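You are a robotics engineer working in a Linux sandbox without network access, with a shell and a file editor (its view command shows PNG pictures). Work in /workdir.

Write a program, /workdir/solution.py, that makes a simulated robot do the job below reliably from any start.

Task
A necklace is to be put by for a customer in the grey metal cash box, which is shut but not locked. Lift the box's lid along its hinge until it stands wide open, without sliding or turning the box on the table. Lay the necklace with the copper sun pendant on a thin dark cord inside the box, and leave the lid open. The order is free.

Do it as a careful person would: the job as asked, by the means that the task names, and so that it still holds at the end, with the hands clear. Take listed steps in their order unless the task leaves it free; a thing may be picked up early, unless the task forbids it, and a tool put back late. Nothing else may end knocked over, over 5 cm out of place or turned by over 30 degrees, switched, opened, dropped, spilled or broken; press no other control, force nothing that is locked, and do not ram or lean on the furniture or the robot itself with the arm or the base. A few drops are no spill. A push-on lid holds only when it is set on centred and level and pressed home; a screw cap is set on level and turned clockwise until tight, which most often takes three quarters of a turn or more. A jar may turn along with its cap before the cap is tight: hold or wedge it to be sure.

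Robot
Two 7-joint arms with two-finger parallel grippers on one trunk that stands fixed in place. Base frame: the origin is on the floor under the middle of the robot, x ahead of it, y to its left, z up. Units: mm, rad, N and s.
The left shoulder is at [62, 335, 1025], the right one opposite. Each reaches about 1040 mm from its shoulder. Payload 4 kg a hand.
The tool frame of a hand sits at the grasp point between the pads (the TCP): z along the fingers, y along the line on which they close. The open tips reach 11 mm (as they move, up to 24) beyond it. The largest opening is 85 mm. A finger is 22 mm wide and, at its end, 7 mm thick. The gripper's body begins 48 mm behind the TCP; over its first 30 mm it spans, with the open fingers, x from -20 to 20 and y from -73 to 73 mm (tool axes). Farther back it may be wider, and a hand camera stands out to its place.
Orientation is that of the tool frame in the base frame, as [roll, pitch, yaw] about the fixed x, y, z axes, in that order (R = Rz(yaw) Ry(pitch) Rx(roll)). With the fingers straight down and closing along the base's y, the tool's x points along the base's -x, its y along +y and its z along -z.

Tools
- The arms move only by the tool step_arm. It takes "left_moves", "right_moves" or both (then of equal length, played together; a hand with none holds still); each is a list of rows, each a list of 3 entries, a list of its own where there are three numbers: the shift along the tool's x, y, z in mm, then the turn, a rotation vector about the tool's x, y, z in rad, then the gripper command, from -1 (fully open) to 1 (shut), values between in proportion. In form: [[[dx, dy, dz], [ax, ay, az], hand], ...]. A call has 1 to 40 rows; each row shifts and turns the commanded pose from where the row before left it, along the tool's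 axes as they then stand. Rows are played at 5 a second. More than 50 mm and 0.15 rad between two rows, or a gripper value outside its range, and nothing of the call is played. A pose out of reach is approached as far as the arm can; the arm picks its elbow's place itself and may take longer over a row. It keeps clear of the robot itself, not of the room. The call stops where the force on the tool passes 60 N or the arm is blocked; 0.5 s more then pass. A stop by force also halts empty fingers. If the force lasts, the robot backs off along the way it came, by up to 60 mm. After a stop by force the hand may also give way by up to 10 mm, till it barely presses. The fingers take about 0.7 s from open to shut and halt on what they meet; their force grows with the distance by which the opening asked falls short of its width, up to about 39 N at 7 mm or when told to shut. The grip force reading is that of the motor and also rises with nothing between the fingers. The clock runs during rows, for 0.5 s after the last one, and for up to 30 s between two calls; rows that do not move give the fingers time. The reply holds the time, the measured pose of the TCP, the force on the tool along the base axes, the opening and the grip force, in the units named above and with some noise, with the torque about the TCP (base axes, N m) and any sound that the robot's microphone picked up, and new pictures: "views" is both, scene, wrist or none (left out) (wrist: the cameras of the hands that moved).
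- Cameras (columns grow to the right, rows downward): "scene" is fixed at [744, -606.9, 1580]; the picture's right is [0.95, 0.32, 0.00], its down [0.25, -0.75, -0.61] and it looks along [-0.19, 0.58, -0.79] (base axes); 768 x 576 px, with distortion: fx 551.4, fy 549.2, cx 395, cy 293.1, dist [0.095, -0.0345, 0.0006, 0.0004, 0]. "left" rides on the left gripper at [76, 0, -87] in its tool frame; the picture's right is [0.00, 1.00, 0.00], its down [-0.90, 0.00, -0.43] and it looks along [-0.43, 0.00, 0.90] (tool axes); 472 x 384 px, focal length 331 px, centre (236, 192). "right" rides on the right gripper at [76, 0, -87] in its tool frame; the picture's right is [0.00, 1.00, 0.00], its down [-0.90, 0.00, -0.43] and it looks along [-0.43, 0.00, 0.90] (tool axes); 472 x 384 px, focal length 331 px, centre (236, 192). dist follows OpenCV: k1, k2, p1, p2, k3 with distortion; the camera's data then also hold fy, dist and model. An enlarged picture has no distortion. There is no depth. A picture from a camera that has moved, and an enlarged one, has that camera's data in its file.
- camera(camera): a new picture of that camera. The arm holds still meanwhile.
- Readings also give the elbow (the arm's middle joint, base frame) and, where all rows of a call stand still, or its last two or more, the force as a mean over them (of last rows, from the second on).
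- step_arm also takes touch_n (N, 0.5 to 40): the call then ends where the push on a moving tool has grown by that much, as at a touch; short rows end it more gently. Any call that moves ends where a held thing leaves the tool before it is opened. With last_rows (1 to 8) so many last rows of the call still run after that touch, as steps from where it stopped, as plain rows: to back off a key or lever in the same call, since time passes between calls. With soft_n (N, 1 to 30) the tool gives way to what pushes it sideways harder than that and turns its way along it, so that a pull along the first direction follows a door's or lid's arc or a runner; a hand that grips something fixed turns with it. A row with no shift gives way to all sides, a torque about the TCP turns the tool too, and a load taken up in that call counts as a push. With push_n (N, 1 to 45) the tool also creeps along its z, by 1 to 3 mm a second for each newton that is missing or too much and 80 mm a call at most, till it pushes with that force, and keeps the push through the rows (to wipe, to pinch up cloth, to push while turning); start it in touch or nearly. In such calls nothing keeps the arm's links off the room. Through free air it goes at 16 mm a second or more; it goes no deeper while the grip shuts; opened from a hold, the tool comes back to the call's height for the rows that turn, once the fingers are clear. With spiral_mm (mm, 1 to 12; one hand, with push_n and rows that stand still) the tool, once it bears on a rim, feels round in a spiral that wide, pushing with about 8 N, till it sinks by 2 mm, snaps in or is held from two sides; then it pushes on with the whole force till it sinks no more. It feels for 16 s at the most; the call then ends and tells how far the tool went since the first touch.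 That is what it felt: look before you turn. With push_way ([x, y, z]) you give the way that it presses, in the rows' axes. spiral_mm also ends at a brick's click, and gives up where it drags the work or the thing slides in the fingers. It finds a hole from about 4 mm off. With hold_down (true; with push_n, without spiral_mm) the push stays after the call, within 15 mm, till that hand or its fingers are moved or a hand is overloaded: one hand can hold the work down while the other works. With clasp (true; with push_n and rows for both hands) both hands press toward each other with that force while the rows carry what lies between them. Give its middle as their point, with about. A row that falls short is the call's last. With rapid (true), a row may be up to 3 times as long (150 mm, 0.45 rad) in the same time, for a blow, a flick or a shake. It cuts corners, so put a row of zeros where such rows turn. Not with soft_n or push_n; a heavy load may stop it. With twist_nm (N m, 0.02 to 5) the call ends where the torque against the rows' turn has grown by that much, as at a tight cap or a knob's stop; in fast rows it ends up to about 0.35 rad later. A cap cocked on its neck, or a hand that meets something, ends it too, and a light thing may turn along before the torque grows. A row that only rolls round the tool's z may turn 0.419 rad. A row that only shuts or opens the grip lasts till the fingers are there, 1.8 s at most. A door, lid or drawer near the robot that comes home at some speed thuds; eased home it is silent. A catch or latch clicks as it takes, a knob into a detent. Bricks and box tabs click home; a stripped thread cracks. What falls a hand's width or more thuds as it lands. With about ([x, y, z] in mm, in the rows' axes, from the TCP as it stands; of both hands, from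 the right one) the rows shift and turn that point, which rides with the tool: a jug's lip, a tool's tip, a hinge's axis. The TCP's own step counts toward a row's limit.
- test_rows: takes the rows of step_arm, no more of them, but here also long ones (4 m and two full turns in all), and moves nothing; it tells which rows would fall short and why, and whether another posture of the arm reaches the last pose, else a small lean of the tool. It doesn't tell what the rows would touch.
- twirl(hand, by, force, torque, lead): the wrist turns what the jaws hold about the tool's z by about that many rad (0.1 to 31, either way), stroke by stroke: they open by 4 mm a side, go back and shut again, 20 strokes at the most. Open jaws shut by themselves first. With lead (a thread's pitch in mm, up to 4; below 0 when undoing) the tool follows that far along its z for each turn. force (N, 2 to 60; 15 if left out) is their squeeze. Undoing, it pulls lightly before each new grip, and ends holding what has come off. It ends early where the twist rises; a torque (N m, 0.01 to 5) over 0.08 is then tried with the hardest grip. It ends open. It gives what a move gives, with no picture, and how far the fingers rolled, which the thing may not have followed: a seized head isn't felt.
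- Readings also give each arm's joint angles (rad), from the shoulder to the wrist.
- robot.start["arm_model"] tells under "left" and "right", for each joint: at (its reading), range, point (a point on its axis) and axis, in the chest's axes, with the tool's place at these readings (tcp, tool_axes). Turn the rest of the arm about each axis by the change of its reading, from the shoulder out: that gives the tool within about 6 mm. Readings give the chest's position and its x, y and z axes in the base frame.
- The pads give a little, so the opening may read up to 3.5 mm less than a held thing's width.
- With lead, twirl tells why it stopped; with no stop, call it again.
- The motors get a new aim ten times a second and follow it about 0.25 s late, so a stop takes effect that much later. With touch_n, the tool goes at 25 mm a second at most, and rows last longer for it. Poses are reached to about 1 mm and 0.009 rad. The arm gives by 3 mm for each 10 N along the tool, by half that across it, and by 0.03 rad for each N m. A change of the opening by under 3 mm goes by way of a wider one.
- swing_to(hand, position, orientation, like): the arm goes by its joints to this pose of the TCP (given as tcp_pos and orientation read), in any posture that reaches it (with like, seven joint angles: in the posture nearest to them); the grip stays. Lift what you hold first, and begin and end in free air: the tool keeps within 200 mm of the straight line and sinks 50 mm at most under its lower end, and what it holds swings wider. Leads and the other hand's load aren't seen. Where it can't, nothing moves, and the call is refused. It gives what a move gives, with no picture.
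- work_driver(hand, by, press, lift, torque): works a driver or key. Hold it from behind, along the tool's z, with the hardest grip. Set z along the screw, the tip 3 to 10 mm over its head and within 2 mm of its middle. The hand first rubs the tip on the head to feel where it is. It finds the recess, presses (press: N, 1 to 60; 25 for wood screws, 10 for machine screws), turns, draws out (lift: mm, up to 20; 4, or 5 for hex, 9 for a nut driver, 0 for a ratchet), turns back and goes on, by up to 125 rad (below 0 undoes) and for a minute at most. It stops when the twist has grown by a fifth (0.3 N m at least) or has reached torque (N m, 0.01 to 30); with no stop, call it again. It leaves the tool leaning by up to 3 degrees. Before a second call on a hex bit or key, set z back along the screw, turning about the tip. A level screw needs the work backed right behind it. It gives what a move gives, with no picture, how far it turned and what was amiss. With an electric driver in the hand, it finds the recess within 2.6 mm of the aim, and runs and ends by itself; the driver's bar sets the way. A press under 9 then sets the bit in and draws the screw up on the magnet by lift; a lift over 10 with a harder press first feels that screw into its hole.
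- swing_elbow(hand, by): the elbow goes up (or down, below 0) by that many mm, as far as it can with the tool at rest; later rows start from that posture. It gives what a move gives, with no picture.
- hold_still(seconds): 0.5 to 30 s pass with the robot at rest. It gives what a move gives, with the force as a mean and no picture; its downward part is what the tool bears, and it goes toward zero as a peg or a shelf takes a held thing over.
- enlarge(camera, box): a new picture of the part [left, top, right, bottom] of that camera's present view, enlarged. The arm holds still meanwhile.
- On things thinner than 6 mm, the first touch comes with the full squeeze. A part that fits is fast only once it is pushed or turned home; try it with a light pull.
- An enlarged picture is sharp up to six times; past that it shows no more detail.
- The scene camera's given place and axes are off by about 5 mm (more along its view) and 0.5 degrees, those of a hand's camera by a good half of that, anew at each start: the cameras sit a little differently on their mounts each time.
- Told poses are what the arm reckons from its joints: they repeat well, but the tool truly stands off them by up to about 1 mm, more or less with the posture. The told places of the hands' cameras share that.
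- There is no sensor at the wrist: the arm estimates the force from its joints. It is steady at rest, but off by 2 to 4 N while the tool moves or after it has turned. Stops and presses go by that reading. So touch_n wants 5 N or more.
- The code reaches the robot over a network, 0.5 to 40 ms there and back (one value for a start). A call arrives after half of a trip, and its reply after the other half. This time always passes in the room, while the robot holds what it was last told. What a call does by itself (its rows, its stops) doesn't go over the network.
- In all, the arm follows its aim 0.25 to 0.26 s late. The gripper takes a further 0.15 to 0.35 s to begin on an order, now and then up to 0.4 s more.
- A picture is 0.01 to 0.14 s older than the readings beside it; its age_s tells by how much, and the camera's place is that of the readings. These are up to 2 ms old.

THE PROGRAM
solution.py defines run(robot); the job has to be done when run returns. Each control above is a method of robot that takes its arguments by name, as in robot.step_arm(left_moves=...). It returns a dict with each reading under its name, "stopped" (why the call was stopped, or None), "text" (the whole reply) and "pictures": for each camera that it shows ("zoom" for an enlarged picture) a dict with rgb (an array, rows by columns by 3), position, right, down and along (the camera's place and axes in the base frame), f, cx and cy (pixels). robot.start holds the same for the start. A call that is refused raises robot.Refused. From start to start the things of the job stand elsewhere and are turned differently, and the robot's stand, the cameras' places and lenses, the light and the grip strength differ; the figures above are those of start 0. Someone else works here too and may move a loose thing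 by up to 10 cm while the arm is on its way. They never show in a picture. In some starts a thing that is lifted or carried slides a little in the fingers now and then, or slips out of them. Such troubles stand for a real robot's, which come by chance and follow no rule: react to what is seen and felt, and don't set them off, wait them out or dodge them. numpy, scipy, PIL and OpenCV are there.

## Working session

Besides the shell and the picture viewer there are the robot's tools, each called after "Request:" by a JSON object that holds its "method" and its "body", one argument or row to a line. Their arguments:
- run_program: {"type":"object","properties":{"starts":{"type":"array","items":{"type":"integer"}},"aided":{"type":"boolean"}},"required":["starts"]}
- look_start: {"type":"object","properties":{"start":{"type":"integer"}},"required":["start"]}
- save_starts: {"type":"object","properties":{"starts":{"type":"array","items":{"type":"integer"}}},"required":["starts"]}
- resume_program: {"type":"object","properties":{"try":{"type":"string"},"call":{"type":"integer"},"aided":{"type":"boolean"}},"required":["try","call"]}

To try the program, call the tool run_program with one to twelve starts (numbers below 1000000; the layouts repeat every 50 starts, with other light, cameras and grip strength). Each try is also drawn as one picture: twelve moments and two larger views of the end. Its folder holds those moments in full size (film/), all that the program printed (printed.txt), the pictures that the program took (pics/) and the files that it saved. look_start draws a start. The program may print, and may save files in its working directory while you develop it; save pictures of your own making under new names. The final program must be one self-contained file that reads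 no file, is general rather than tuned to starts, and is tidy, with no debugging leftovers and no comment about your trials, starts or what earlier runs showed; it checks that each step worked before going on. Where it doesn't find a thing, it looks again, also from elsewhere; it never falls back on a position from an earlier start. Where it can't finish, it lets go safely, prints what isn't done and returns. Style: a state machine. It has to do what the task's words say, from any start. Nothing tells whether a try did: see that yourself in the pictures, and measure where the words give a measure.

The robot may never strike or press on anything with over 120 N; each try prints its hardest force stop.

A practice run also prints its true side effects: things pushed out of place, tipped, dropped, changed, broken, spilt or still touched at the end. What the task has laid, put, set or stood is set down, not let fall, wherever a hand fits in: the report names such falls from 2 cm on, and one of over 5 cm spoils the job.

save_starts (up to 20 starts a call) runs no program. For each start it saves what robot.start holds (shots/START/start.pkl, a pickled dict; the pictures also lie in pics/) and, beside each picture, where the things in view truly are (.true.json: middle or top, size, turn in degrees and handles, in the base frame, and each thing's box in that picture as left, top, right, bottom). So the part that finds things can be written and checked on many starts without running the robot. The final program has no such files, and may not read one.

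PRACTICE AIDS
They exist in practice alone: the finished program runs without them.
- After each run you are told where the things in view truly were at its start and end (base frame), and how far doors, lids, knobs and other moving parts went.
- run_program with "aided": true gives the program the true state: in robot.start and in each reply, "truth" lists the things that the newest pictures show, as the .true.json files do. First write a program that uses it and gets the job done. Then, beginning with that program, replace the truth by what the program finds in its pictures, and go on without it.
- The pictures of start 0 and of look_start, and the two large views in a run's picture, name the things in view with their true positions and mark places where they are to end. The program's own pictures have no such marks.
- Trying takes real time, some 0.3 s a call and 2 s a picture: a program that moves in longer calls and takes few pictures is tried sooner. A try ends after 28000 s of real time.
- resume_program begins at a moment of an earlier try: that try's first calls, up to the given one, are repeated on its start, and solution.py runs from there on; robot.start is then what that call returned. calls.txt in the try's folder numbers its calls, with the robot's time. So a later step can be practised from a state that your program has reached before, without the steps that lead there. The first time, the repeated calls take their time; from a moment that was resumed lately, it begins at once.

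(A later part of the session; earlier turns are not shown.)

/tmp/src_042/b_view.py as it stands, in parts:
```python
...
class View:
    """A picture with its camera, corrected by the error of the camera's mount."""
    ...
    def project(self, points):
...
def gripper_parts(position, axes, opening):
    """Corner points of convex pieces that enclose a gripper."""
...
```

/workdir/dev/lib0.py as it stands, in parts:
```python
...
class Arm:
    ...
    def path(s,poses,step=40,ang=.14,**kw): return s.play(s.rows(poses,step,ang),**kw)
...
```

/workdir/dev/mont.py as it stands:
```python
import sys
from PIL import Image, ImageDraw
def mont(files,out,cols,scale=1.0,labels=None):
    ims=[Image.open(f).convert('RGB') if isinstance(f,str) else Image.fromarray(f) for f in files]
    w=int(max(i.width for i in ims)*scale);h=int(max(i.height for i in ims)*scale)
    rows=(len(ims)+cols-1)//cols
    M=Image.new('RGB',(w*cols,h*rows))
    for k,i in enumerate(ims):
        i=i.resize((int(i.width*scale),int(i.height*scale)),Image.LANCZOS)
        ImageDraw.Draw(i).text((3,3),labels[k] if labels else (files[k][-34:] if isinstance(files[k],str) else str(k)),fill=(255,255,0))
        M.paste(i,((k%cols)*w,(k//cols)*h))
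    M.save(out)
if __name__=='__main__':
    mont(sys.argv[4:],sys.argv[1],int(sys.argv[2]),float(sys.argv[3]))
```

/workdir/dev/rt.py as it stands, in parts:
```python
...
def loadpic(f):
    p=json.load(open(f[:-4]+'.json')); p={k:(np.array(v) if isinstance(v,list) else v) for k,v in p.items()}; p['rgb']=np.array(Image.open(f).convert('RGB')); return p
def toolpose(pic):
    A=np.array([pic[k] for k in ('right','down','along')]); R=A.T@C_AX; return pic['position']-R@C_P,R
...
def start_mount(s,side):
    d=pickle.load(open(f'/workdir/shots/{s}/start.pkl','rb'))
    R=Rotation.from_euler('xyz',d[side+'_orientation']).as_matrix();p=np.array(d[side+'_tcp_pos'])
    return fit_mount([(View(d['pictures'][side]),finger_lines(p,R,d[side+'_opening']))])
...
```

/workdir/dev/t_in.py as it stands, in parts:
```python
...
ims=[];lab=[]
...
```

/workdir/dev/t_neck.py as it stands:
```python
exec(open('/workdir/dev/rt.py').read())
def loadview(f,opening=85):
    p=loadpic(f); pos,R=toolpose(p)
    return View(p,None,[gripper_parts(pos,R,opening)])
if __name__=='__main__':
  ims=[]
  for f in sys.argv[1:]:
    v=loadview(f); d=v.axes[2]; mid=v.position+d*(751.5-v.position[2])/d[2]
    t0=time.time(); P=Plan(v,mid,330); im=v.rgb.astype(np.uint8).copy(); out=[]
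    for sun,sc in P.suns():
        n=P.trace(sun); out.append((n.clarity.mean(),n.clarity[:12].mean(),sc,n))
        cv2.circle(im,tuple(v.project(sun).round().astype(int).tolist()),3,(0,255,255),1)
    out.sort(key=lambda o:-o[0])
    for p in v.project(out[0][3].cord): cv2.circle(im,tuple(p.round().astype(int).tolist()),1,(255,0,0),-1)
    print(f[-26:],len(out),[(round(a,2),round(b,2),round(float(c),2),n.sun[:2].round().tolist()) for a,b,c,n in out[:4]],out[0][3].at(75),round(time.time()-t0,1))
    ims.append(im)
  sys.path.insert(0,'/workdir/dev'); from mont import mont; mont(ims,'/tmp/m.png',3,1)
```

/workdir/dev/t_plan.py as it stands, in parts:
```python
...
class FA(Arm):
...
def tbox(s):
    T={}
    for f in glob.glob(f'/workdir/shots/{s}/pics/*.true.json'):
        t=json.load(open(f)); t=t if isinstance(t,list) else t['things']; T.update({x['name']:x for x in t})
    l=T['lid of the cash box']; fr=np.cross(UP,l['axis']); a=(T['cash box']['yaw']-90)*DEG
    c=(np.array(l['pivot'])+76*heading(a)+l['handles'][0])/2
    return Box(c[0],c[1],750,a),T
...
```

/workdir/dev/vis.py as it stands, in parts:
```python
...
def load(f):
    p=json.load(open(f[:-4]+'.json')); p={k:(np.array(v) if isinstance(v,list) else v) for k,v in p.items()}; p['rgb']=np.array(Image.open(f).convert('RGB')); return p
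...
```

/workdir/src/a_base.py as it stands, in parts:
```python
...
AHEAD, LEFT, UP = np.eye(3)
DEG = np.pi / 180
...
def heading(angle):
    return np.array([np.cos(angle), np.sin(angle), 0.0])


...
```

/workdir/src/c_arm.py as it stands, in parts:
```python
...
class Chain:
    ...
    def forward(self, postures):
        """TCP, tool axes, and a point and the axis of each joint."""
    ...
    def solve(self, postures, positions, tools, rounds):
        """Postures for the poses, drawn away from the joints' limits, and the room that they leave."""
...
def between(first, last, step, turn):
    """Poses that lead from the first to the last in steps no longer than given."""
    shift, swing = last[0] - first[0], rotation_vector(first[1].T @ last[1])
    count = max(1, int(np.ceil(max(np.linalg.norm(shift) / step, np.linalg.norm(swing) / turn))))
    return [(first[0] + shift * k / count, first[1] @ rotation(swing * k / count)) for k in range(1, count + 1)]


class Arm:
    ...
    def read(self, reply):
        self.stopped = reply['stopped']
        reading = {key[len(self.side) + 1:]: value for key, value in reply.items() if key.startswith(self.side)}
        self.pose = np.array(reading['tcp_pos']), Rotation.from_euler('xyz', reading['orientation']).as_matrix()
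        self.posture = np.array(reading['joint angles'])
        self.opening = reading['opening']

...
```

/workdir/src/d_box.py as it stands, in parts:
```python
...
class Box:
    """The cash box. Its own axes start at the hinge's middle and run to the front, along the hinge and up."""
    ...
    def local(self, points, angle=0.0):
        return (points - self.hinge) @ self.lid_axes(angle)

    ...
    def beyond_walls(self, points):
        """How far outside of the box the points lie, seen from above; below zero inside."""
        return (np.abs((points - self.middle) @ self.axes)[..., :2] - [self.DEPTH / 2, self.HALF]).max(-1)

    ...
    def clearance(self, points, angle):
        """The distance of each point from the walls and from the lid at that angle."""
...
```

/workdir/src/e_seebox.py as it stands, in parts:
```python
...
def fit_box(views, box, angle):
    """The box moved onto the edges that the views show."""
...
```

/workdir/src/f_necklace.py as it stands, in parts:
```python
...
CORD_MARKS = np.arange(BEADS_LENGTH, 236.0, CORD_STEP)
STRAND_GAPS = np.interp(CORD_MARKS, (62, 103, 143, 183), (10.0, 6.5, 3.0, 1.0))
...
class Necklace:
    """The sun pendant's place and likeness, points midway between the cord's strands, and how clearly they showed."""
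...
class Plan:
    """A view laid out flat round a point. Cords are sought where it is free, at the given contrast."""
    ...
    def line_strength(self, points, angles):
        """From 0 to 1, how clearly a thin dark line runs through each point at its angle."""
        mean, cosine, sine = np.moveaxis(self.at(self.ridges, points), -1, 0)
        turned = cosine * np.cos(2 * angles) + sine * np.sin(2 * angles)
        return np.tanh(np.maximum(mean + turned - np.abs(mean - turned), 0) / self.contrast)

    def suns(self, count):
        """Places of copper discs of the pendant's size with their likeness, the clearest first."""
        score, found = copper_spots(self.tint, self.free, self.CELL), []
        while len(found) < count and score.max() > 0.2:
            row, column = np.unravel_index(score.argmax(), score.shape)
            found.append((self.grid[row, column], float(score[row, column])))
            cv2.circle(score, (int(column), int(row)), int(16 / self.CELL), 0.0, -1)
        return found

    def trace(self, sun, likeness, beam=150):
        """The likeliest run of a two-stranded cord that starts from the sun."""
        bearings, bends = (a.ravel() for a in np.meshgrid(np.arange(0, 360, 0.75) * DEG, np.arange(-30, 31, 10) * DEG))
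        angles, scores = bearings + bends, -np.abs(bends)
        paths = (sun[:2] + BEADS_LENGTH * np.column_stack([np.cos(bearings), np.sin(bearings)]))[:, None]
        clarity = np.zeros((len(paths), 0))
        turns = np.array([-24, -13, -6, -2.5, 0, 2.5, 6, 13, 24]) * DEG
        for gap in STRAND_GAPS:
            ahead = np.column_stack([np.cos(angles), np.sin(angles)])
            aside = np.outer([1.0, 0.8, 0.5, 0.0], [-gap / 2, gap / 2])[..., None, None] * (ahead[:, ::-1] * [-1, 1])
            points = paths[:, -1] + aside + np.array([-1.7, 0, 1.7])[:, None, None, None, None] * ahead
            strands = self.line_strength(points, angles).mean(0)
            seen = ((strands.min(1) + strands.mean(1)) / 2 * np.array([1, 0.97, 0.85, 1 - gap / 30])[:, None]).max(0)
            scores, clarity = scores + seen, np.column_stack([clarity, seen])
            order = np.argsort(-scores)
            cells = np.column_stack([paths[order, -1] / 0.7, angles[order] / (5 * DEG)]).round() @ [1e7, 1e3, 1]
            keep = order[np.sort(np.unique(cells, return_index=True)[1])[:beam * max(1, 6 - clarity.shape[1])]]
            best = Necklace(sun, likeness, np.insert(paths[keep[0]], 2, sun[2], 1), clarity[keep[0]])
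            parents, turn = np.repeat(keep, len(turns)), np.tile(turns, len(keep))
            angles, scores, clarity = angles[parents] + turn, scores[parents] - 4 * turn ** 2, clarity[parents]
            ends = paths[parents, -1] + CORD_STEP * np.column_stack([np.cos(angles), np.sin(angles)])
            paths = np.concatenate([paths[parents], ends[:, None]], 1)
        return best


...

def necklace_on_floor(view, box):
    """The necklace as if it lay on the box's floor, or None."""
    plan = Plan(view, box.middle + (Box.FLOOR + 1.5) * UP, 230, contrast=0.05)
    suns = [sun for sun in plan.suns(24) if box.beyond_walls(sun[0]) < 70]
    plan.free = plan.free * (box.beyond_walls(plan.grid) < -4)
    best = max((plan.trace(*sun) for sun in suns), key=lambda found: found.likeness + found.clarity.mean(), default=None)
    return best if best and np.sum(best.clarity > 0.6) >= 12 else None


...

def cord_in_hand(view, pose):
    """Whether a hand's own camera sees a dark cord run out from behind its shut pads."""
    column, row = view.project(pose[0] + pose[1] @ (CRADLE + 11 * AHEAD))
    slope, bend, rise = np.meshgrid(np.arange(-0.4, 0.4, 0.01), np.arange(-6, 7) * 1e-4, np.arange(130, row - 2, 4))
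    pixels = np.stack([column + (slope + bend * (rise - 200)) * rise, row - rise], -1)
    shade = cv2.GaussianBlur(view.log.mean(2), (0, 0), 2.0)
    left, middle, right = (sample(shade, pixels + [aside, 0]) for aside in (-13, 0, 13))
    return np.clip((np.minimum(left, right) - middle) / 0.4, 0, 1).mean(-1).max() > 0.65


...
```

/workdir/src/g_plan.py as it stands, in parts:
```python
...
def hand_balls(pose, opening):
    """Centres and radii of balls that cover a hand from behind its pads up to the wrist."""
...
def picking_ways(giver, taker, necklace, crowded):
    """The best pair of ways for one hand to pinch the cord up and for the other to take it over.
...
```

View /workdir/runs/045_start12/film.png

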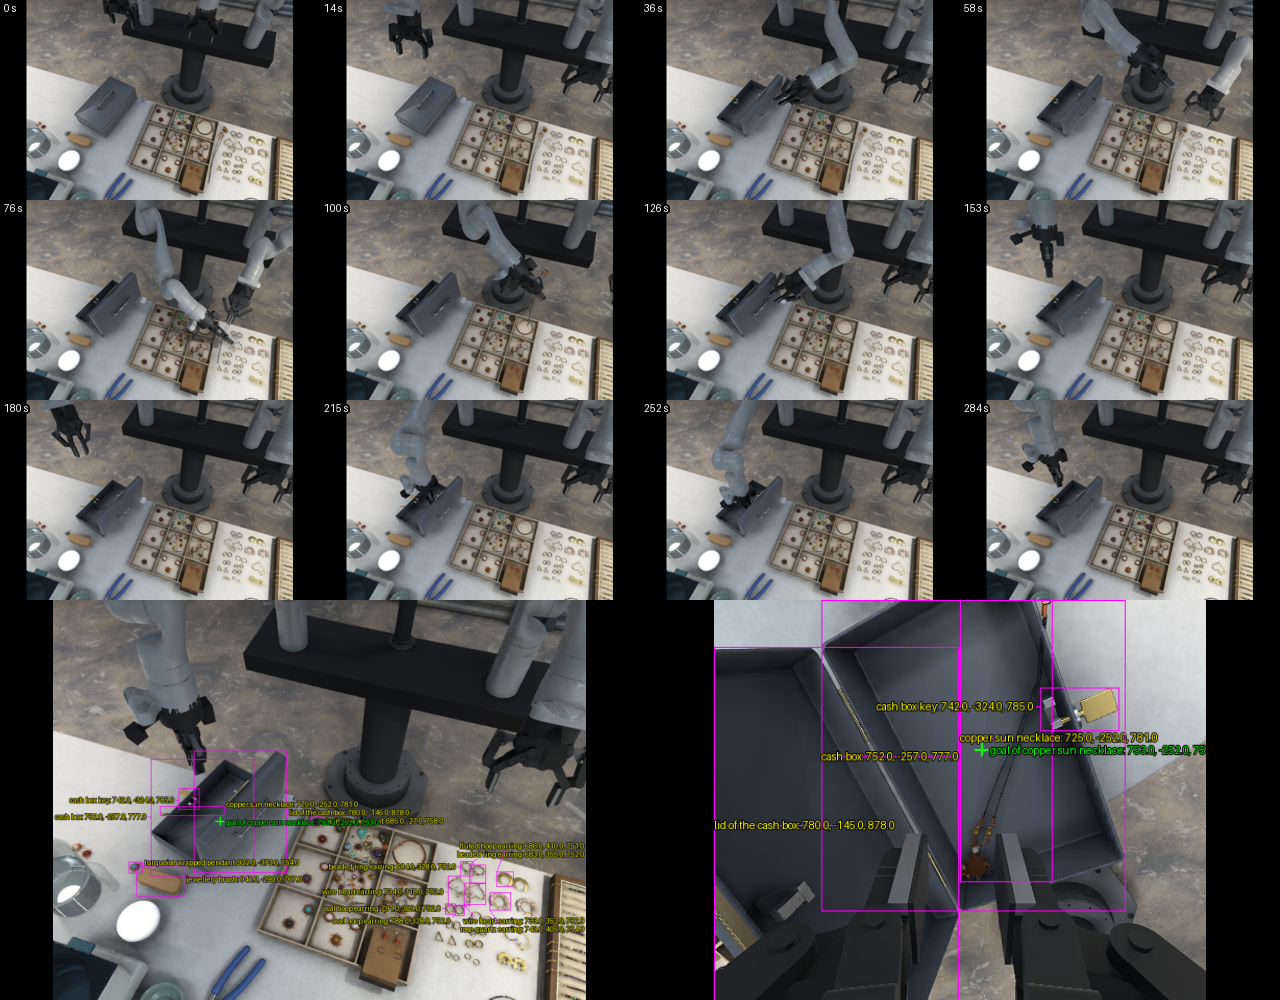

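```bash
cd /workdir; cut -c1-200 runs/045_start12/calls.txt | head -90; ls runs/045_start12/pics | grep png | head -40; cat dev/g.py
```

```text
1 0.1 s camera
2 0.3 s camera
3 0.4 s camera
4 0.6 s camera
5 2.5 s step_arm
6 2.5 s test_rows
7 7.6 s step_arm
8 8.5 s step_arm
9 9.4 s step_arm
10 9.5 s test_rows
11 14.4 s step_arm
12 15.2 s step_arm
13 15.2 s camera
14 17.2 s test_rows
15 21.9 s step_arm
16 24.0 s step_arm
17 24.0 s camera
18 24.1 s test_rows
19 25.6 s step_arm
20 27.5 s step_arm
21 29.8 s step_arm
22 31.5 s step_arm
23 35.9 s step_arm
24 36.6 s step_arm
25 38.1 s step_arm
26 45.9 s swing_to
27 46.6 s step_arm
28 47.4 s step_arm
29 47.4 s camera
30 48.7 s step_arm
31 48.7 s camera
32 51.4 s enlarge
33 52.7 s test_rows
34 54.5 s step_arm
35 55.6 s step_arm
36 55.6 s test_rows
37 58.4 s step_arm
38 60.2 s step_arm
39 60.2 s camera
40 64.2 s step_arm
41 65.3 s step_arm
42 67.0 s step_arm
43 67.8 s step_arm
44 69.5 s step_arm
45 70.6 s step_arm
46 73.7 s step_arm
47 75.9 s step_arm
48 77.8 s step_arm
49 77.9 s camera
50 79.2 s step_arm
51 82.0 s step_arm
52 85.1 s step_arm
53 90.6 s step_arm
54 90.6 s camera
55 91.9 s step_arm
56 100.5 s step_arm
57 106.0 s step_arm
58 107.7 s step_arm
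59 111.6 s step_arm
60 113.8 s step_arm
61 113.8 s test_rows
62 115.9 s step_arm
63 116.8 s step_arm
64 119.0 s step_arm
65 119.0 s test_rows
66 121.7 s step_arm
67 122.4 s step_arm
68 122.4 s camera
69 123.0 s test_rows
70 125.0 s step_arm
71 126.3 s step_arm
72 126.4 s camera
73 126.4 s test_rows
74 127.7 s step_arm
75 129.2 s step_arm
76 135.5 s step_arm
77 136.2 s step_arm
78 137.8 s step_arm
79 137.9 s test_rows
80 140.1 s step_arm
81 140.8 s step_arm
82 140.8 s camera
83 141.1 s test_rows
84 143.0 s step_arm
85 144.1 s step_arm
86 144.1 s camera
87 145.0 s step_arm
88 145.0 s test_rows
89 147.5 s step_arm
90 148.4 s step_arm
000_left.png
000_right.png
000_scene.png
001_left.png
002_right.png
003_right.png
004_scene.png
015_right.png
020_right.png
035_right.png
037_left.png
038_zoom.png
047_left.png
060_right.png
067_right.png
085_right.png
090_right.png
101_right.png
106_right.png
111_right.png
120_scene.png
121_zoom.png
123_zoom.png
130_right.png
132_right.png
137_right.png
146_zoom.png
149_zoom.png
155_right.png
158_right.png
163_right.png
172_zoom.png
174_zoom.png
181_right.png
183_right.png
188_right.png
197_zoom.png
199_zoom.png
206_right.png
208_right.png
# g.py run cols scale gamma cam:slice ...
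import sys,glob; sys.path.insert(0,'/workdir/dev')
from mont import mont
from PIL import Image; import numpy as np
run,cols,scale,g=sys.argv[1:5]; fs=[]
for d in ([sorted(glob.glob('/workdir/runs/*'))[-1]] if run=='last' else [d for r in run.split(',') for d in sorted(glob.glob(f'/workdir/runs/{r}'))]):
  for a in sys.argv[5:]:
    cam,sl=a.split('=');f=sorted(glob.glob(f'{d}/pics/*{cam}.png')); fs+=eval('f['+sl+']')
mont([(255*(np.array(Image.open(f).convert('RGB').resize((472,384)))/255)**float(g)).astype('uint8') for f in fs],'/tmp/m.png',int(cols),float(scale),[f.split('/')[-3]+' '+f.split('/')[-1][:-4] for f in fs])
```

```bash
cd /workdir; python3 dev/g.py 045_start12 3 0.9 0.7 right=4:10; ls runs/045_start12/film
```

```text
00_0s.png
01_14s.png
02_36s.png
03_58s.png
04_76s.png
05_100s.png
06_126s.png
07_153s.png
08_180s.png
09_215s.png
10_252s.png
11_284s.png
```

View /tmp/m.png

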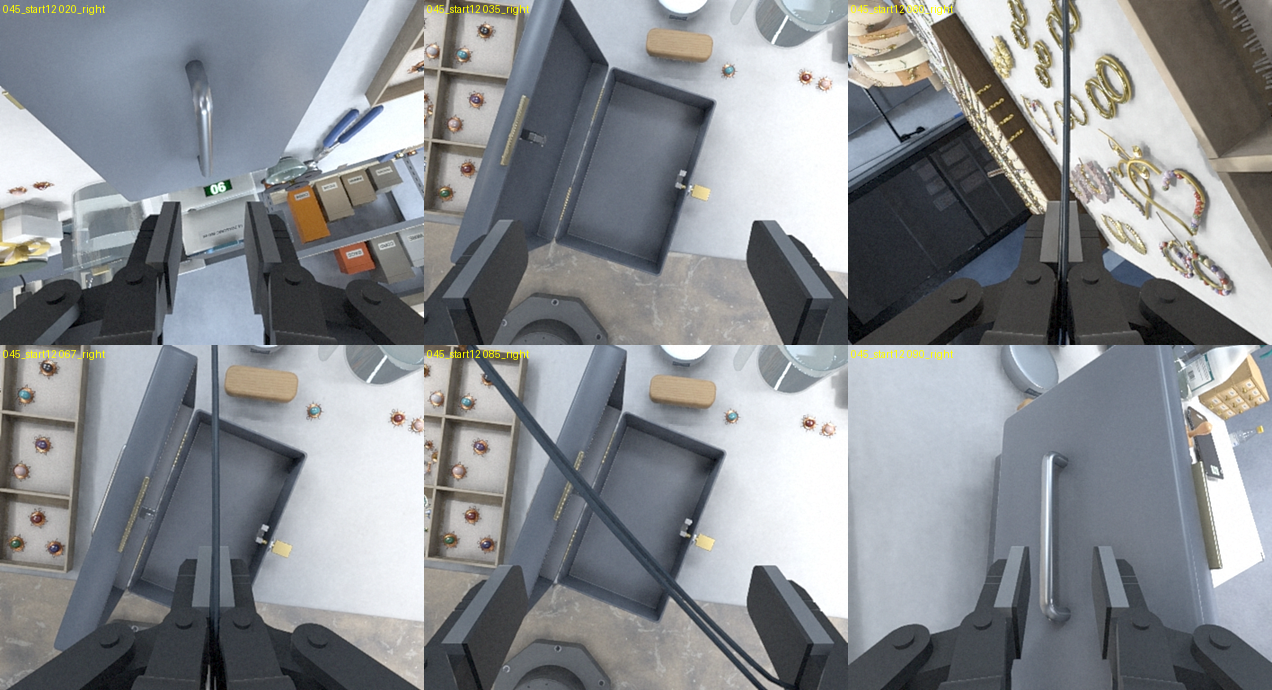

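```bash
cd /workdir; cat dev/t_lay.py; cat dev/t_plan.py | head -40; ls runs/045_start12 runs/045_start12/pics | head -30; cat runs/045_start12/pics/060_right.json
```

```text
exec(open('/workdir/dev/t_plan.py').read().split("if __name__")[0])
for s in range(30):
    d=pickle.load(open(f'/workdir/shots/{s}/start.pkl','rb')); R=FA(d,'right'); L=FA(d,'left')
    b,T=tbox(s); t0=time.time()
    sun=np.array(T['copper sun necklace']['centre'])-[691,284,753]+[580,292,751.5]
    n=Necklace(sun,1,sun+np.outer(CORD_MARKS,heading(-9*DEG)),None)
    pinch,take=picking_ways(L,R,n,-1)
    R.aim=take.poses[-1]; R.aim=R.raised(R.shifted(-50*R.aim[1][:,0]),960); R.posture=R.chain.solve(take.posture[None],R.aim[0][None],R.aim[1][None],20)[0][0]
    rm=9
    for p in carrying_poses(R,b): q,r=R.chain.solve(R.posture[None],p[0][None],p[1][None],10); R.posture=q[0]; rm=min(rm,r[0])
    R.aim=p; out=[]
    def desc(w): 
        t=b.axes.T@w.poses[-1][1]; return f'{w.rank:.1f} tu{distance((0*UP,R.aim[1]),(0*UP,w.poses[-1][1]))/100:.1f} sk{np.arcsin(t[0,0])/DEG:.0f} le{np.arcsin(t[2,0])/DEG:.0f} ro{np.arcsin(t[2,1])/DEG:.0f}/{np.arcsin(w.poses[-6][1][2,1])/DEG:.0f} rm{min(room_at_box(b,p,20,Box.WIDE_OPEN) for p in w.poses[-5:]):.0f}'
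    for sn in ([-15,0,-106],[-5,-20,-104],[-55,20,-90]):
        ws=reachable(R,list(laying_ways(R,b,np.array(sn))),R.posture); out.append(desc(ws[0]) if ws else 'NONE')
    print(s,round(b.facing/DEG)%360,round(rm,2),' | '.join(out),[[w.name[0] for w in reachable(R,[*handle_ways(b,a),*lip_ways(b,a)])[:1]] for a in (1.2,1.55)])
exec(open('/workdir/dev/rt.py').read())
class FA(Arm):
    def __init__(s,d,side): s.chain=Chain(d,side); s.side=side
def tbox(s):
    T={}
    for f in glob.glob(f'/workdir/shots/{s}/pics/*.true.json'):
        t=json.load(open(f)); t=t if isinstance(t,list) else t['things']; T.update({x['name']:x for x in t})
    l=T['lid of the cash box']; fr=np.cross(UP,l['axis']); a=(T['cash box']['yaw']-90)*DEG
    c=(np.array(l['pivot'])+76*heading(a)+l['handles'][0])/2
    return Box(c[0],c[1],750,a),T
if __name__=='__main__':
  for s in range(30):
    d=pickle.load(open(f'/workdir/shots/{s}/start.pkl','rb')); R=FA(d,'right')
    b,T=tbox(s); t0=time.time()
    W=reachable(R,[*handle_ways(b),*lip_ways(b)])
    P=np.array(T['copper sun necklace']['centre'])-[691,284,753]+[640,277,808]
    K=reachable(R,list(taking_ways(R,P,heading(-8*DEG),750)))
    print(s,b.middle[:2].round(),round(b.facing/DEG),sum(w.name=='handle' for w in W),sum(w.name=='lip' for w in W),[(w.name,round(w.rank,2),(b.axes.T@w.poses[1][1][:,2]).round(2).tolist()) for w in W[:1]],len(K),K and (round(K[0].rank,2),K[0].poses[-1][1][:,2]),round(time.time()-t0,1))
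runs/045_start12:
calls.txt
film
film.png
pics
printed.txt
solution.py

runs/045_start12/pics:
000_left.json
000_left.png
000_right.json
000_right.png
000_scene.json
000_scene.png
001_left.json
001_left.png
002_right.json
002_right.png
003_right.json
003_right.png
004_scene.json
004_scene.png
015_right.json
015_right.png
020_right.json
020_right.png
035_right.json
035_right.png
037_left.json
{"position": [789.7, 189.7, 813.5], "right": [-0.5479, -0.2392, -0.8017], "down": [-0.8266, 0.0073, 0.5628], "along": [-0.1288, 0.9709, -0.2016], "f": 330.7, "cx": 236.0, "cy": 192.0, "age_s": 0.032}
```

View /workdir/runs/045_start12/film/04_76s.png

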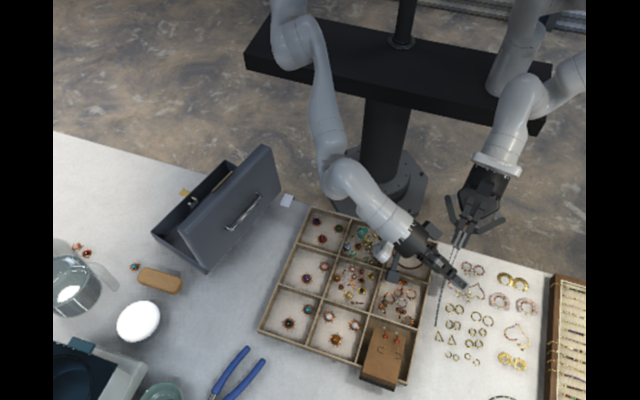

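```bash
cd /workdir; cat dev/rt.py; cat > dev/t_clear.py <<'EOF'
exec(open('/workdir/dev/t_plan.py').read().split("if __name__")[0])
def armclear(R,b,q,pose):
    pts=R.chain.forward(q[None])[2][0]
    fore=np.linspace(pts[3],pts[5],10); up=np.linspace(pts[1],pts[3],8)
    c,r=hand_balls(pose,36)
    return (b.clearance(fore,Box.WIDE_OPEN)-50).min(),(b.clearance(c,Box.WIDE_OPEN)-r).min(),pts[5]
for s in range(30):
    d=pickle.load(open(f'/workdir/shots/{s}/start.pkl','rb')); R=FA(d,'right'); L=FA(d,'left')
    b,T=tbox(s); t0=time.time()
    sun=np.array(T['copper sun necklace']['centre'])-[691,284,753]+[580,292,751.5]
    n=Necklace(sun,1,sun+np.outer(CORD_MARKS,heading(-9*DEG)),None)
    pinch,take=picking_ways(L,R,n,-1)
    q=take.posture; out=[]
    for p in [take.poses[0]]+between(take.poses[0],take.poses[-1],40,1):
        q=R.chain.solve(q[None],p[0][None],p[1][None],10)[0][0]
        out.append(armclear(R,b,q,p))
    print(s,b.middle[:2].round(),round(b.facing/DEG)%360,sun[:2],'z',take.poses[-1][1][:,2].round(2).tolist(),round(pinch.rank,1),round(take.rank,2),[(round(a),round(h)) for a,h,w in out],out[0][2].round())
EOF
python3 dev/t_clear.py
```

```text
import json,glob,pickle,time,sys,os
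exec(''.join(open(f).read() for f in sorted(glob.glob('/workdir/src/*.py'))))
from PIL import Image
np.set_printoptions(suppress=True,precision=2,linewidth=170)
C_AX=np.array([[0,1,0],[-.9025,0,-.4307],[-.4307,0,.9025]]); C_P=np.array([76.5,0,-86.5])
def loadpic(f):
    p=json.load(open(f[:-4]+'.json')); p={k:(np.array(v) if isinstance(v,list) else v) for k,v in p.items()}; p['rgb']=np.array(Image.open(f).convert('RGB')); return p
def toolpose(pic):
    A=np.array([pic[k] for k in ('right','down','along')]); R=A.T@C_AX; return pic['position']-R@C_P,R
def show_ortho(v,x0,x1,y0,y1,z,res,grid=10):
    X,Y=np.meshgrid(np.arange(x0,x1,res),np.arange(y1,y0,-res))
    im=np.ascontiguousarray(sample(v.rgb,v.project(np.stack([X,Y,X*0+z],-1))).astype(np.uint8))
    if grid:
        for x in range(int(np.ceil(x0/grid))*grid,int(x1),grid):
            for y in range(int(np.ceil(y0/grid))*grid,int(y1),grid): cv2.circle(im,(int((x-x0)/res),int((y1-y)/res)),1,(0,255,255),-1)
            if x%(2*grid)==0: cv2.putText(im,str(x),(int((x-x0)/res)-12,10),0,.4,(255,255,0))
        for y in range(int(np.ceil(y0/grid))*grid,int(y1),grid): cv2.putText(im,str(y),(0,int((y1-y)/res)+4),0,.4,(255,255,0))
    return im
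def start_mount(s,side):
    d=pickle.load(open(f'/workdir/shots/{s}/start.pkl','rb'))
    R=Rotation.from_euler('xyz',d[side+'_orientation']).as_matrix();p=np.array(d[side+'_tcp_pos'])
    return fit_mount([(View(d['pictures'][side]),finger_lines(p,R,d[side+'_opening']))])
def note(*a): pass
0 [ 666. -242.] 358 [580. 292.] z [0.13, 0.81, -0.57] 1.8 0.17 [(81, 75), (76, 72), (71, 77), (70, 89), (70, 107), (70, 129)] [ 618.  -83. 1071.]
1 [ 634. -314.] 196 [580. 242.] z [-0.05, 0.82, -0.56] 1.7 0.03 [(67, 60), (58, 54), (64, 63), (78, 82), (97, 108)] [ 695. -142. 1068.]
2 [ 662. -379.] 354 [630. 242.] z [0.13, 0.81, -0.57] 0.1 0.23 [(123, 135), (122, 145), (123, 159), (124, 177), (124, 198), (121, 220)] [ 668. -134. 1071.]
3 [ 688. -372.] 282 [630. 292.] z [0.14, 0.86, -0.5] 1.8 0.25 [(119, 128), (130, 149), (142, 174), (153, 203), (161, 234)] [ 635. -100. 1044.]
4 [ 646. -344.] 325 [580. 292.] z [0.13, 0.81, -0.57] 1.8 0.17 [(99, 95), (102, 100), (106, 112), (112, 128), (119, 148), (127, 171)] [ 618.  -83. 1071.]
5 [ 645. -400.] 314 [580. 292.] z [0.13, 0.81, -0.57] 1.8 0.17 [(136, 135), (143, 145), (152, 160), (162, 178), (172, 199), (182, 222)] [ 618.  -83. 1071.]
6 [ 705. -302.] 0 [580. 342.] z [0.21, 0.74, -0.64] 1.7 1.03 [(176, 177), (175, 188), (175, 204), (175, 225), (173, 250)] [ 584.   -2. 1100.]
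7 [ 754. -295.] 195 [680. 242.] z [0.22, 0.84, -0.5] 0.6 0.36 [(145, 133), (135, 129), (130, 125), (130, 127), (136, 135), (147, 147)] [ 647. -141. 1043.]
8 [ 790. -227.] 184 [680. 342.] z [0.32, 0.89, -0.34] 1.9 0.55 [(175, 169), (169, 165), (168, 165), (169, 170), (173, 179), (182, 192)] [570. -58. 977.]
9 [ 703. -277.] 191 [630. 342.] z [0.23, 0.88, -0.42] 1.6 0.4 [(158, 154), (162, 160), (172, 173), (187, 191), (204, 213)] [ 594.  -59. 1009.]
10 [ 696. -291.] 204 [630. 242.] z [0.13, 0.81, -0.57] 0.1 0.2 [(87, 69), (73, 66), (66, 61), (67, 65), (77, 77), (93, 95)] [ 668. -133. 1071.]
11 [ 607. -419.] 348 [580. 242.] z [-0.05, 0.82, -0.56] 1.7 0.03 [(149, 187), (145, 198), (142, 215), (141, 236), (136, 261)] [ 695. -142. 1068.]
12 [ 752. -251.] 259 [680. 292.] z [0.22, 0.84, -0.5] 2.1 0.38 [(59, 52), (50, 46), (51, 50), (59, 63), (70, 82), (81, 106)] [ 612.  -86. 1049.]
13 [ 748. -357.] 212 [680. 292.] z [0.22, 0.84, -0.5] 2.1 0.38 [(164, 161), (168, 166), (176, 176), (189, 190), (203, 206), (219, 224)] [ 612.  -86. 1049.]
14 [ 751. -466.] 97 [680. 242.] z [0.22, 0.84, -0.5] 0.6 0.36 [(301, 301), (309, 311), (319, 323), (328, 337), (336, 353), (341, 371)] [ 647. -141. 1043.]
15 [ 714. -359.] 182 [680. 292.] z [0.22, 0.84, -0.5] 2.1 0.38 [(215, 212), (220, 218), (229, 229), (242, 242), (255, 258), (260, 276)] [ 612.  -86. 1049.]
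16 [ 720. -333.] 177 [630. 292.] z [0.14, 0.86, -0.5] 1.8 0.25 [(192, 190), (200, 199), (213, 212), (222, 223), (229, 240)] [ 635. -100. 1044.]
17 [ 730. -231.] 164 [680. 292.] z [0.22, 0.84, -0.5] 2.1 0.38 [(206, 149), (191, 165), (179, 172), (171, 166), (168, 164), (169, 166)] [ 612.  -86. 1049.]
18 [ 696. -328.] 29 [630. 292.] z [0.14, 0.86, -0.5] 1.8 0.25 [(127, 162), (134, 186), (144, 203), (153, 211), (160, 224)] [ 635. -100. 1044.]
19 [ 625. -358.] 176 [580. 292.] z [0.13, 0.81, -0.57] 1.8 0.17 [(179, 177), (187, 186), (199, 200), (212, 216), (226, 235), (241, 256)] [ 618.  -84. 1071.]
20 [ 705. -407.] 328 [630. 292.] z [0.14, 0.86, -0.5] 1.8 0.25 [(116, 117), (130, 137), (146, 163), (163, 193), (181, 225)] [ 635. -100. 1044.]
21 [ 678. -264.] 195 [630. 342.] z [0.23, 0.88, -0.42] 1.6 0.41 [(120, 116), (123, 121), (133, 135), (148, 155), (170, 180)] [ 594.  -60. 1009.]
22 [ 689. -321.] 103 [630. 292.] z [0.14, 0.86, -0.5] 1.8 0.25 [(234, 230), (237, 234), (245, 243), (256, 257), (263, 274)] [ 635. -100. 1044.]
23 [ 771. -343.] 18 [680. 292.] z [0.21, 0.79, -0.57] 2.1 0.38 [(175, 180), (183, 197), (192, 219), (202, 244), (209, 273)] [ 616.  -65. 1081.]
24 [ 683. -290.] 87 [630. 292.] z [0.14, 0.86, -0.5] 1.8 0.25 [(201, 210), (214, 211), (219, 218), (224, 230), (223, 247)] [ 635. -100. 1044.]
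25 [ 714. -333.] 178 [580. 292.] z [0.13, 0.81, -0.57] 1.8 0.17 [(217, 214), (220, 218), (227, 226), (237, 237), (245, 245), (249, 256)] [ 618.  -83. 1071.]
26 [ 659. -301.] 179 [630. 292.] z [0.14, 0.86, -0.5] 1.8 0.25 [(126, 122), (131, 130), (145, 145), (165, 167), (187, 193)] [ 635. -100. 1044.]
27 [ 606. -333.] 183 [580. 342.] z [0.21, 0.74, -0.64] 1.6 1.02 [(225, 223), (231, 231), (239, 245), (248, 263), (256, 285)] [ 583.   -2. 1100.]
28 [ 714. -280.] 201 [630. 292.] z [0.14, 0.86, -0.5] 1.8 0.25 [(111, 104), (106, 102), (111, 109), (125, 125), (146, 148)] [ 635. -100. 1044.]
29 [ 625. -407.] 186 [580. 292.] z [0.13, 0.81, -0.57] 1.8 0.17 [(192, 191), (203, 203), (215, 219), (228, 238), (242, 258), (255, 281)] [ 618.  -83. 1071.]
```

```bash
cd /workdir; cat dev/t_in.py | head -20; cat > dev/t_in2.py <<'EOF'
exec(open('/workdir/dev/rt.py').read())
def lv(f,s,w=85):
    p=loadpic(f); return View(p,start_mount(s,'right') if os.path.exists(f'/workdir/shots/{s}') else None,[gripper_parts(*toolpose(p),w)])
def draw(v,pts,col,im=None):
    im=np.ascontiguousarray((255*(v.rgb/255)**.7).astype(np.uint8)) if im is None else im
    for p in v.project(pts): cv2.circle(im,tuple(int(x) for x in p),1,col,-1)
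    return im
if __name__=='__main__':
    d=sys.argv[1]; s=int(d.split('start')[1]); fs=[f'/workdir/runs/{d}/pics/{n}_right.png' for n in sys.argv[2].split(',')]
    b=Box(*eval(sys.argv[3])); vs=[lv(f,s) for f in fs]; b=fit_box(vs,b,Box.WIDE_OPEN); ims=[]
    for v in vs:
        n=necklace_on_floor(v,b); ims.append(draw(v,n.cord,(255,0,0))); print(n.sun,n.clarity)
    Image.fromarray(np.hstack(ims)).resize((708*len(ims),576)).save('/tmp/m.png')
EOF
python3 dev/t_in2.py 045_start12 106,111 752.8,-250.1,749,4.47
```

```text
exec(open('/workdir/dev/t_neck.py').read().split("if __name__")[0])
exec(open('/workdir/dev/t_plan.py').read().split("if __name__")[0])
sys.path.insert(0,'/workdir/dev'); from mont import mont
ims=[];lab=[]
for d in ['042_start%d'%s for s in (1,4,5,7,8,10,13,15)]+['041_start3','041_start8','041_start24','038_start8','038_start3','036_start8','036_start23','038_start0']:
    f=sorted(glob.glob(f'/workdir/runs/{d}/pics/*right.png'))[-1]; v=loadview(f); b,_=tbox(int(d.split('start')[1])); b,sh=fit_box([v],b,Box.WIDE_OPEN)
    P=Plan(v,b.middle+4.5*UP,200,0.05); F=[(P.trace(s),sc) for s,sc in P.suns(8)]
    F.sort(key=lambda f:-(2*f[0].clarity.mean()+f[1]))
    im=(255*(v.rgb/255)**.7).astype(np.uint8).copy()
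    if F:
        n,sc=F[0]
        for p in v.project(n.cord): cv2.circle(im,tuple(p.round().astype(int).tolist()),1,(255,0,0),-1)
        cv2.circle(im,tuple(v.project(n.sun).round().astype(int).tolist()),4,(0,255,255),1)
    ims.append(im); lab.append(d+' '+' '.join(f'{n.clarity.mean():.2f}/{sc:.2f}' for n,sc in F[:3]))
mont(ims,'/tmp/m.png',4,.9,lab)
[ 657.58 -176.7   754.5 ] [0.93 0.97 0.98 0.99 0.99 0.99 0.99 0.98 0.99 0.99 0.99 0.99 0.98 0.98 0.99 0.97 0.98 0.98 0.91 0.91 0.82 0.81 0.91 0.94 0.93 0.96 0.9  0.68 0.84 0.81 0.68 0.64 0.54
 0.2  0.   0.   0.  ]
[ 658.18 -172.5   754.5 ] [0.63 0.6  0.64 0.67 0.68 0.6  0.59 0.73 0.56 0.75 0.71 0.69 0.78 0.77 0.82 0.7  0.85 0.71 0.83 0.85 0.88 0.82 0.78 0.83 0.83 0.93 0.88 0.93 0.91 0.91 0.87 0.88 0.9
 0.89 0.96 0.89 0.39]
```

View /tmp/m.png

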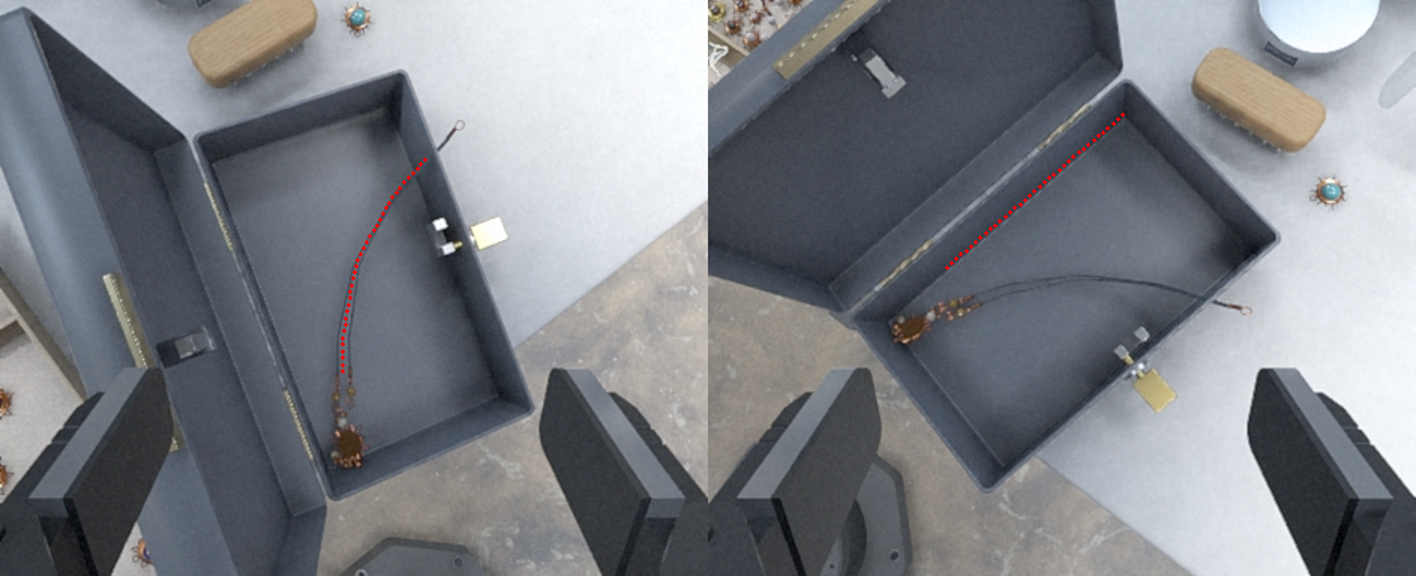

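```bash
cd /workdir; cp -r src /tmp/src_045; python3 - <<'EOF'
import re
p='src/f_necklace.py'; s=open(p).read()
s=s.replace('''    def suns(self, count):''','''    def cord_strength(self, points, angles, gap):
        """From 0 to 1, how clearly two strands, up to the gap apart, run past each point at its angle."""
        ahead = np.stack([np.cos(angles), np.sin(angles)], -1)
        aside = np.outer([1.0, 0.8, 0.5, 0.0], [-gap / 2, gap / 2])[..., None, None] * (ahead[:, ::-1] * [-1, 1])
        points = points[:, :2] + aside + np.array([-1.7, 0, 1.7])[:, None, None, None, None] * ahead
        strands = self.line_strength(points, angles).mean(0)
        return ((strands.min(1) + strands.mean(1)) / 2 * np.array([1, 0.97, 0.85, 1 - gap / 30])[:, None]).max(0)

    def suns(self, count):''')
s=s.replace('''            ahead = np.column_stack([np.cos(angles), np.sin(angles)])
            aside = np.outer([1.0, 0.8, 0.5, 0.0], [-gap / 2, gap / 2])[..., None, None] * (ahead[:, ::-1] * [-1, 1])
            points = paths[:, -1] + aside + np.array([-1.7, 0, 1.7])[:, None, None, None, None] * ahead
            strands = self.line_strength(points, angles).mean(0)
            seen = ((strands.min(1) + strands.mean(1)) / 2 * np.array([1, 0.97, 0.85, 1 - gap / 30])[:, None]).max(0)
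''','''            seen = self.cord_strength(paths[:, -1], angles, gap)
''')
a=s.index('def necklace_on_floor'); b=s.index('def cord_in_hand')
s=s[:a]+'''def toward(eye, points, heights):
    """The points moved along their lines of sight to those heights."""
    return eye + (points - eye) * ((eye[2] - heights) / (eye[2] - points[..., 2]))[..., None]


def necklace_in_box(views, box):
    """The necklace as the clearer of two views into the box shows it, at the heights that fit the other; or None."""
    floor, plans, guesses = box.middle + (Box.FLOOR + 1.5) * UP, [], []
    for index, view in enumerate(views):
        plan = Plan(view, floor, 230, contrast=0.05)
        suns = [sun for sun in plan.suns(24) if box.beyond_walls(sun[0]) < 70]
        at_rim = toward(view.position, plan.grid, box.hinge[2])
        plan.free = plan.free * ((np.abs(box.beyond_walls(plan.grid) + 3) > 6) & (np.abs(box.beyond_walls(at_rim) + 1) > 6)
                                 & (box.local(at_rim)[..., 0] > 0))
        plans.append(plan)
        guesses += [(plan.trace(*sun), index) for sun in suns]
    if not guesses:
        return None
    best, index = max(guesses, key=lambda guess: guess[0].likeness + 2 * guess[0].clarity.mean())
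    knots = np.array(list(itertools.product(range(0, 64, 3), repeat=3)))
    rises = np.maximum((np.vander(CORD_MARKS, 3) @ np.polyfit((55, 145, 235), knots.T, 2)).T, 0)
    cords = toward(views[index].position, best.cord, floor[2] + rises)
    flat = toward(views[1 - index].position, cords, floor[2])
    runs = np.gradient(flat, axis=1)
    angles = np.arctan2(runs[..., 1], runs[..., 0])
    clarity = np.minimum(best.clarity, np.transpose([plans[1 - index].cord_strength(flat[:, k], angles[:, k], gap)
                                                     for k, gap in enumerate(STRAND_GAPS)]))
    chosen = np.argmax((clarity - rises / 400).mean(1))
    note('stereo', best.likeness, best.clarity.mean(), np.sum(clarity[chosen] > 0.5), knots[chosen])
    return Necklace(best.sun, best.likeness, cords[chosen], clarity[chosen]) if np.sum(clarity[chosen] > 0.5) >= 12 else None


'''+s[b:]
open(p,'w').write(s)
EOF
cat > dev/t_in2.py <<'EOF'
exec(open('/workdir/dev/t_plan.py').read().split("if __name__")[0])
sys.path.insert(0,'/workdir/dev'); from mont import mont
def lv(f,s,w=85):
    p=loadpic(f); return View(p,start_mount(s,'right') if os.path.exists(f'/workdir/shots/{s}') else None,[gripper_parts(*toolpose(p),w)])
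def draw(v,pts,col,im=None):
    im=np.ascontiguousarray((255*(v.rgb/255)**.7).astype(np.uint8)) if im is None else im
    for p in v.project(pts): cv2.circle(im,tuple(int(round(x)) for x in p),1,col,-1)
    return im
def note(*a): print(*[np.round(x,2) if not isinstance(x,str) else x for x in a])
if __name__=='__main__':
  ims=[];lab=[]
  for arg in sys.argv[1:]:
    d,_,ns=arg.partition(':'); s=int(d.split('start')[1]); fs=[f'/workdir/runs/{d}/pics/{n}_right.png' for n in ns.split(',')] if ns else sorted(glob.glob(f'/workdir/runs/{d}/pics/*right.png'))[-2:]
    b,_=tbox(s%50); vs=[lv(f,s) for f in fs]; b=fit_box(vs,b,Box.WIDE_OPEN); t0=time.time()
    n=necklace_in_box(vs,b); print(arg,round(time.time()-t0,1),n and (n.cord[n.clarity>.4,2]-b.table).round()[::3])
    for v in vs: ims.append(draw(v,n.cord[n.clarity>.4] if n else np.zeros((1,3)),(255,0,0))); lab.append(arg)
  mont(ims,'/tmp/m.png',4,.8,lab)
EOF
python3 dev/t_in2.py 045_start12:106,111 045_start12:132,137 045_start12:158,163 045_start2 045_start6 045_start9
```

```text
stereo 0.68 0.83 28 [12 12 36]
045_start12:106,111 1.1 [16. 14. 14. 14. 15. 17. 20. 23. 27. 31.]
stereo 0.67 0.72 13 [ 9  6 21]
045_start12:132,137 1.1 [12. 10. 10. 10. 12. 17.]
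stereo 0.69 0.75 22 [24  9  6]
045_start12:158,163 1.3 [27. 24. 21. 19. 16. 15. 13. 11. 10.]
stereo 0.53 0.9 34 [0 0 0]
045_start2 0.7 [4. 4. 4. 4. 4. 4. 4. 4. 4. 4. 4. 4.]
stereo 0.59 0.92 37 [0 0 0]
045_start6 1.4 [4. 4. 4. 4. 4. 4. 4. 4. 4. 4. 4. 4. 4.]
stereo 0.55 0.93 36 [18  3  0]
045_start9 1.0 [22. 19. 16. 14. 11.  9.  8.  6.  5.  4.  4.  4.]
```

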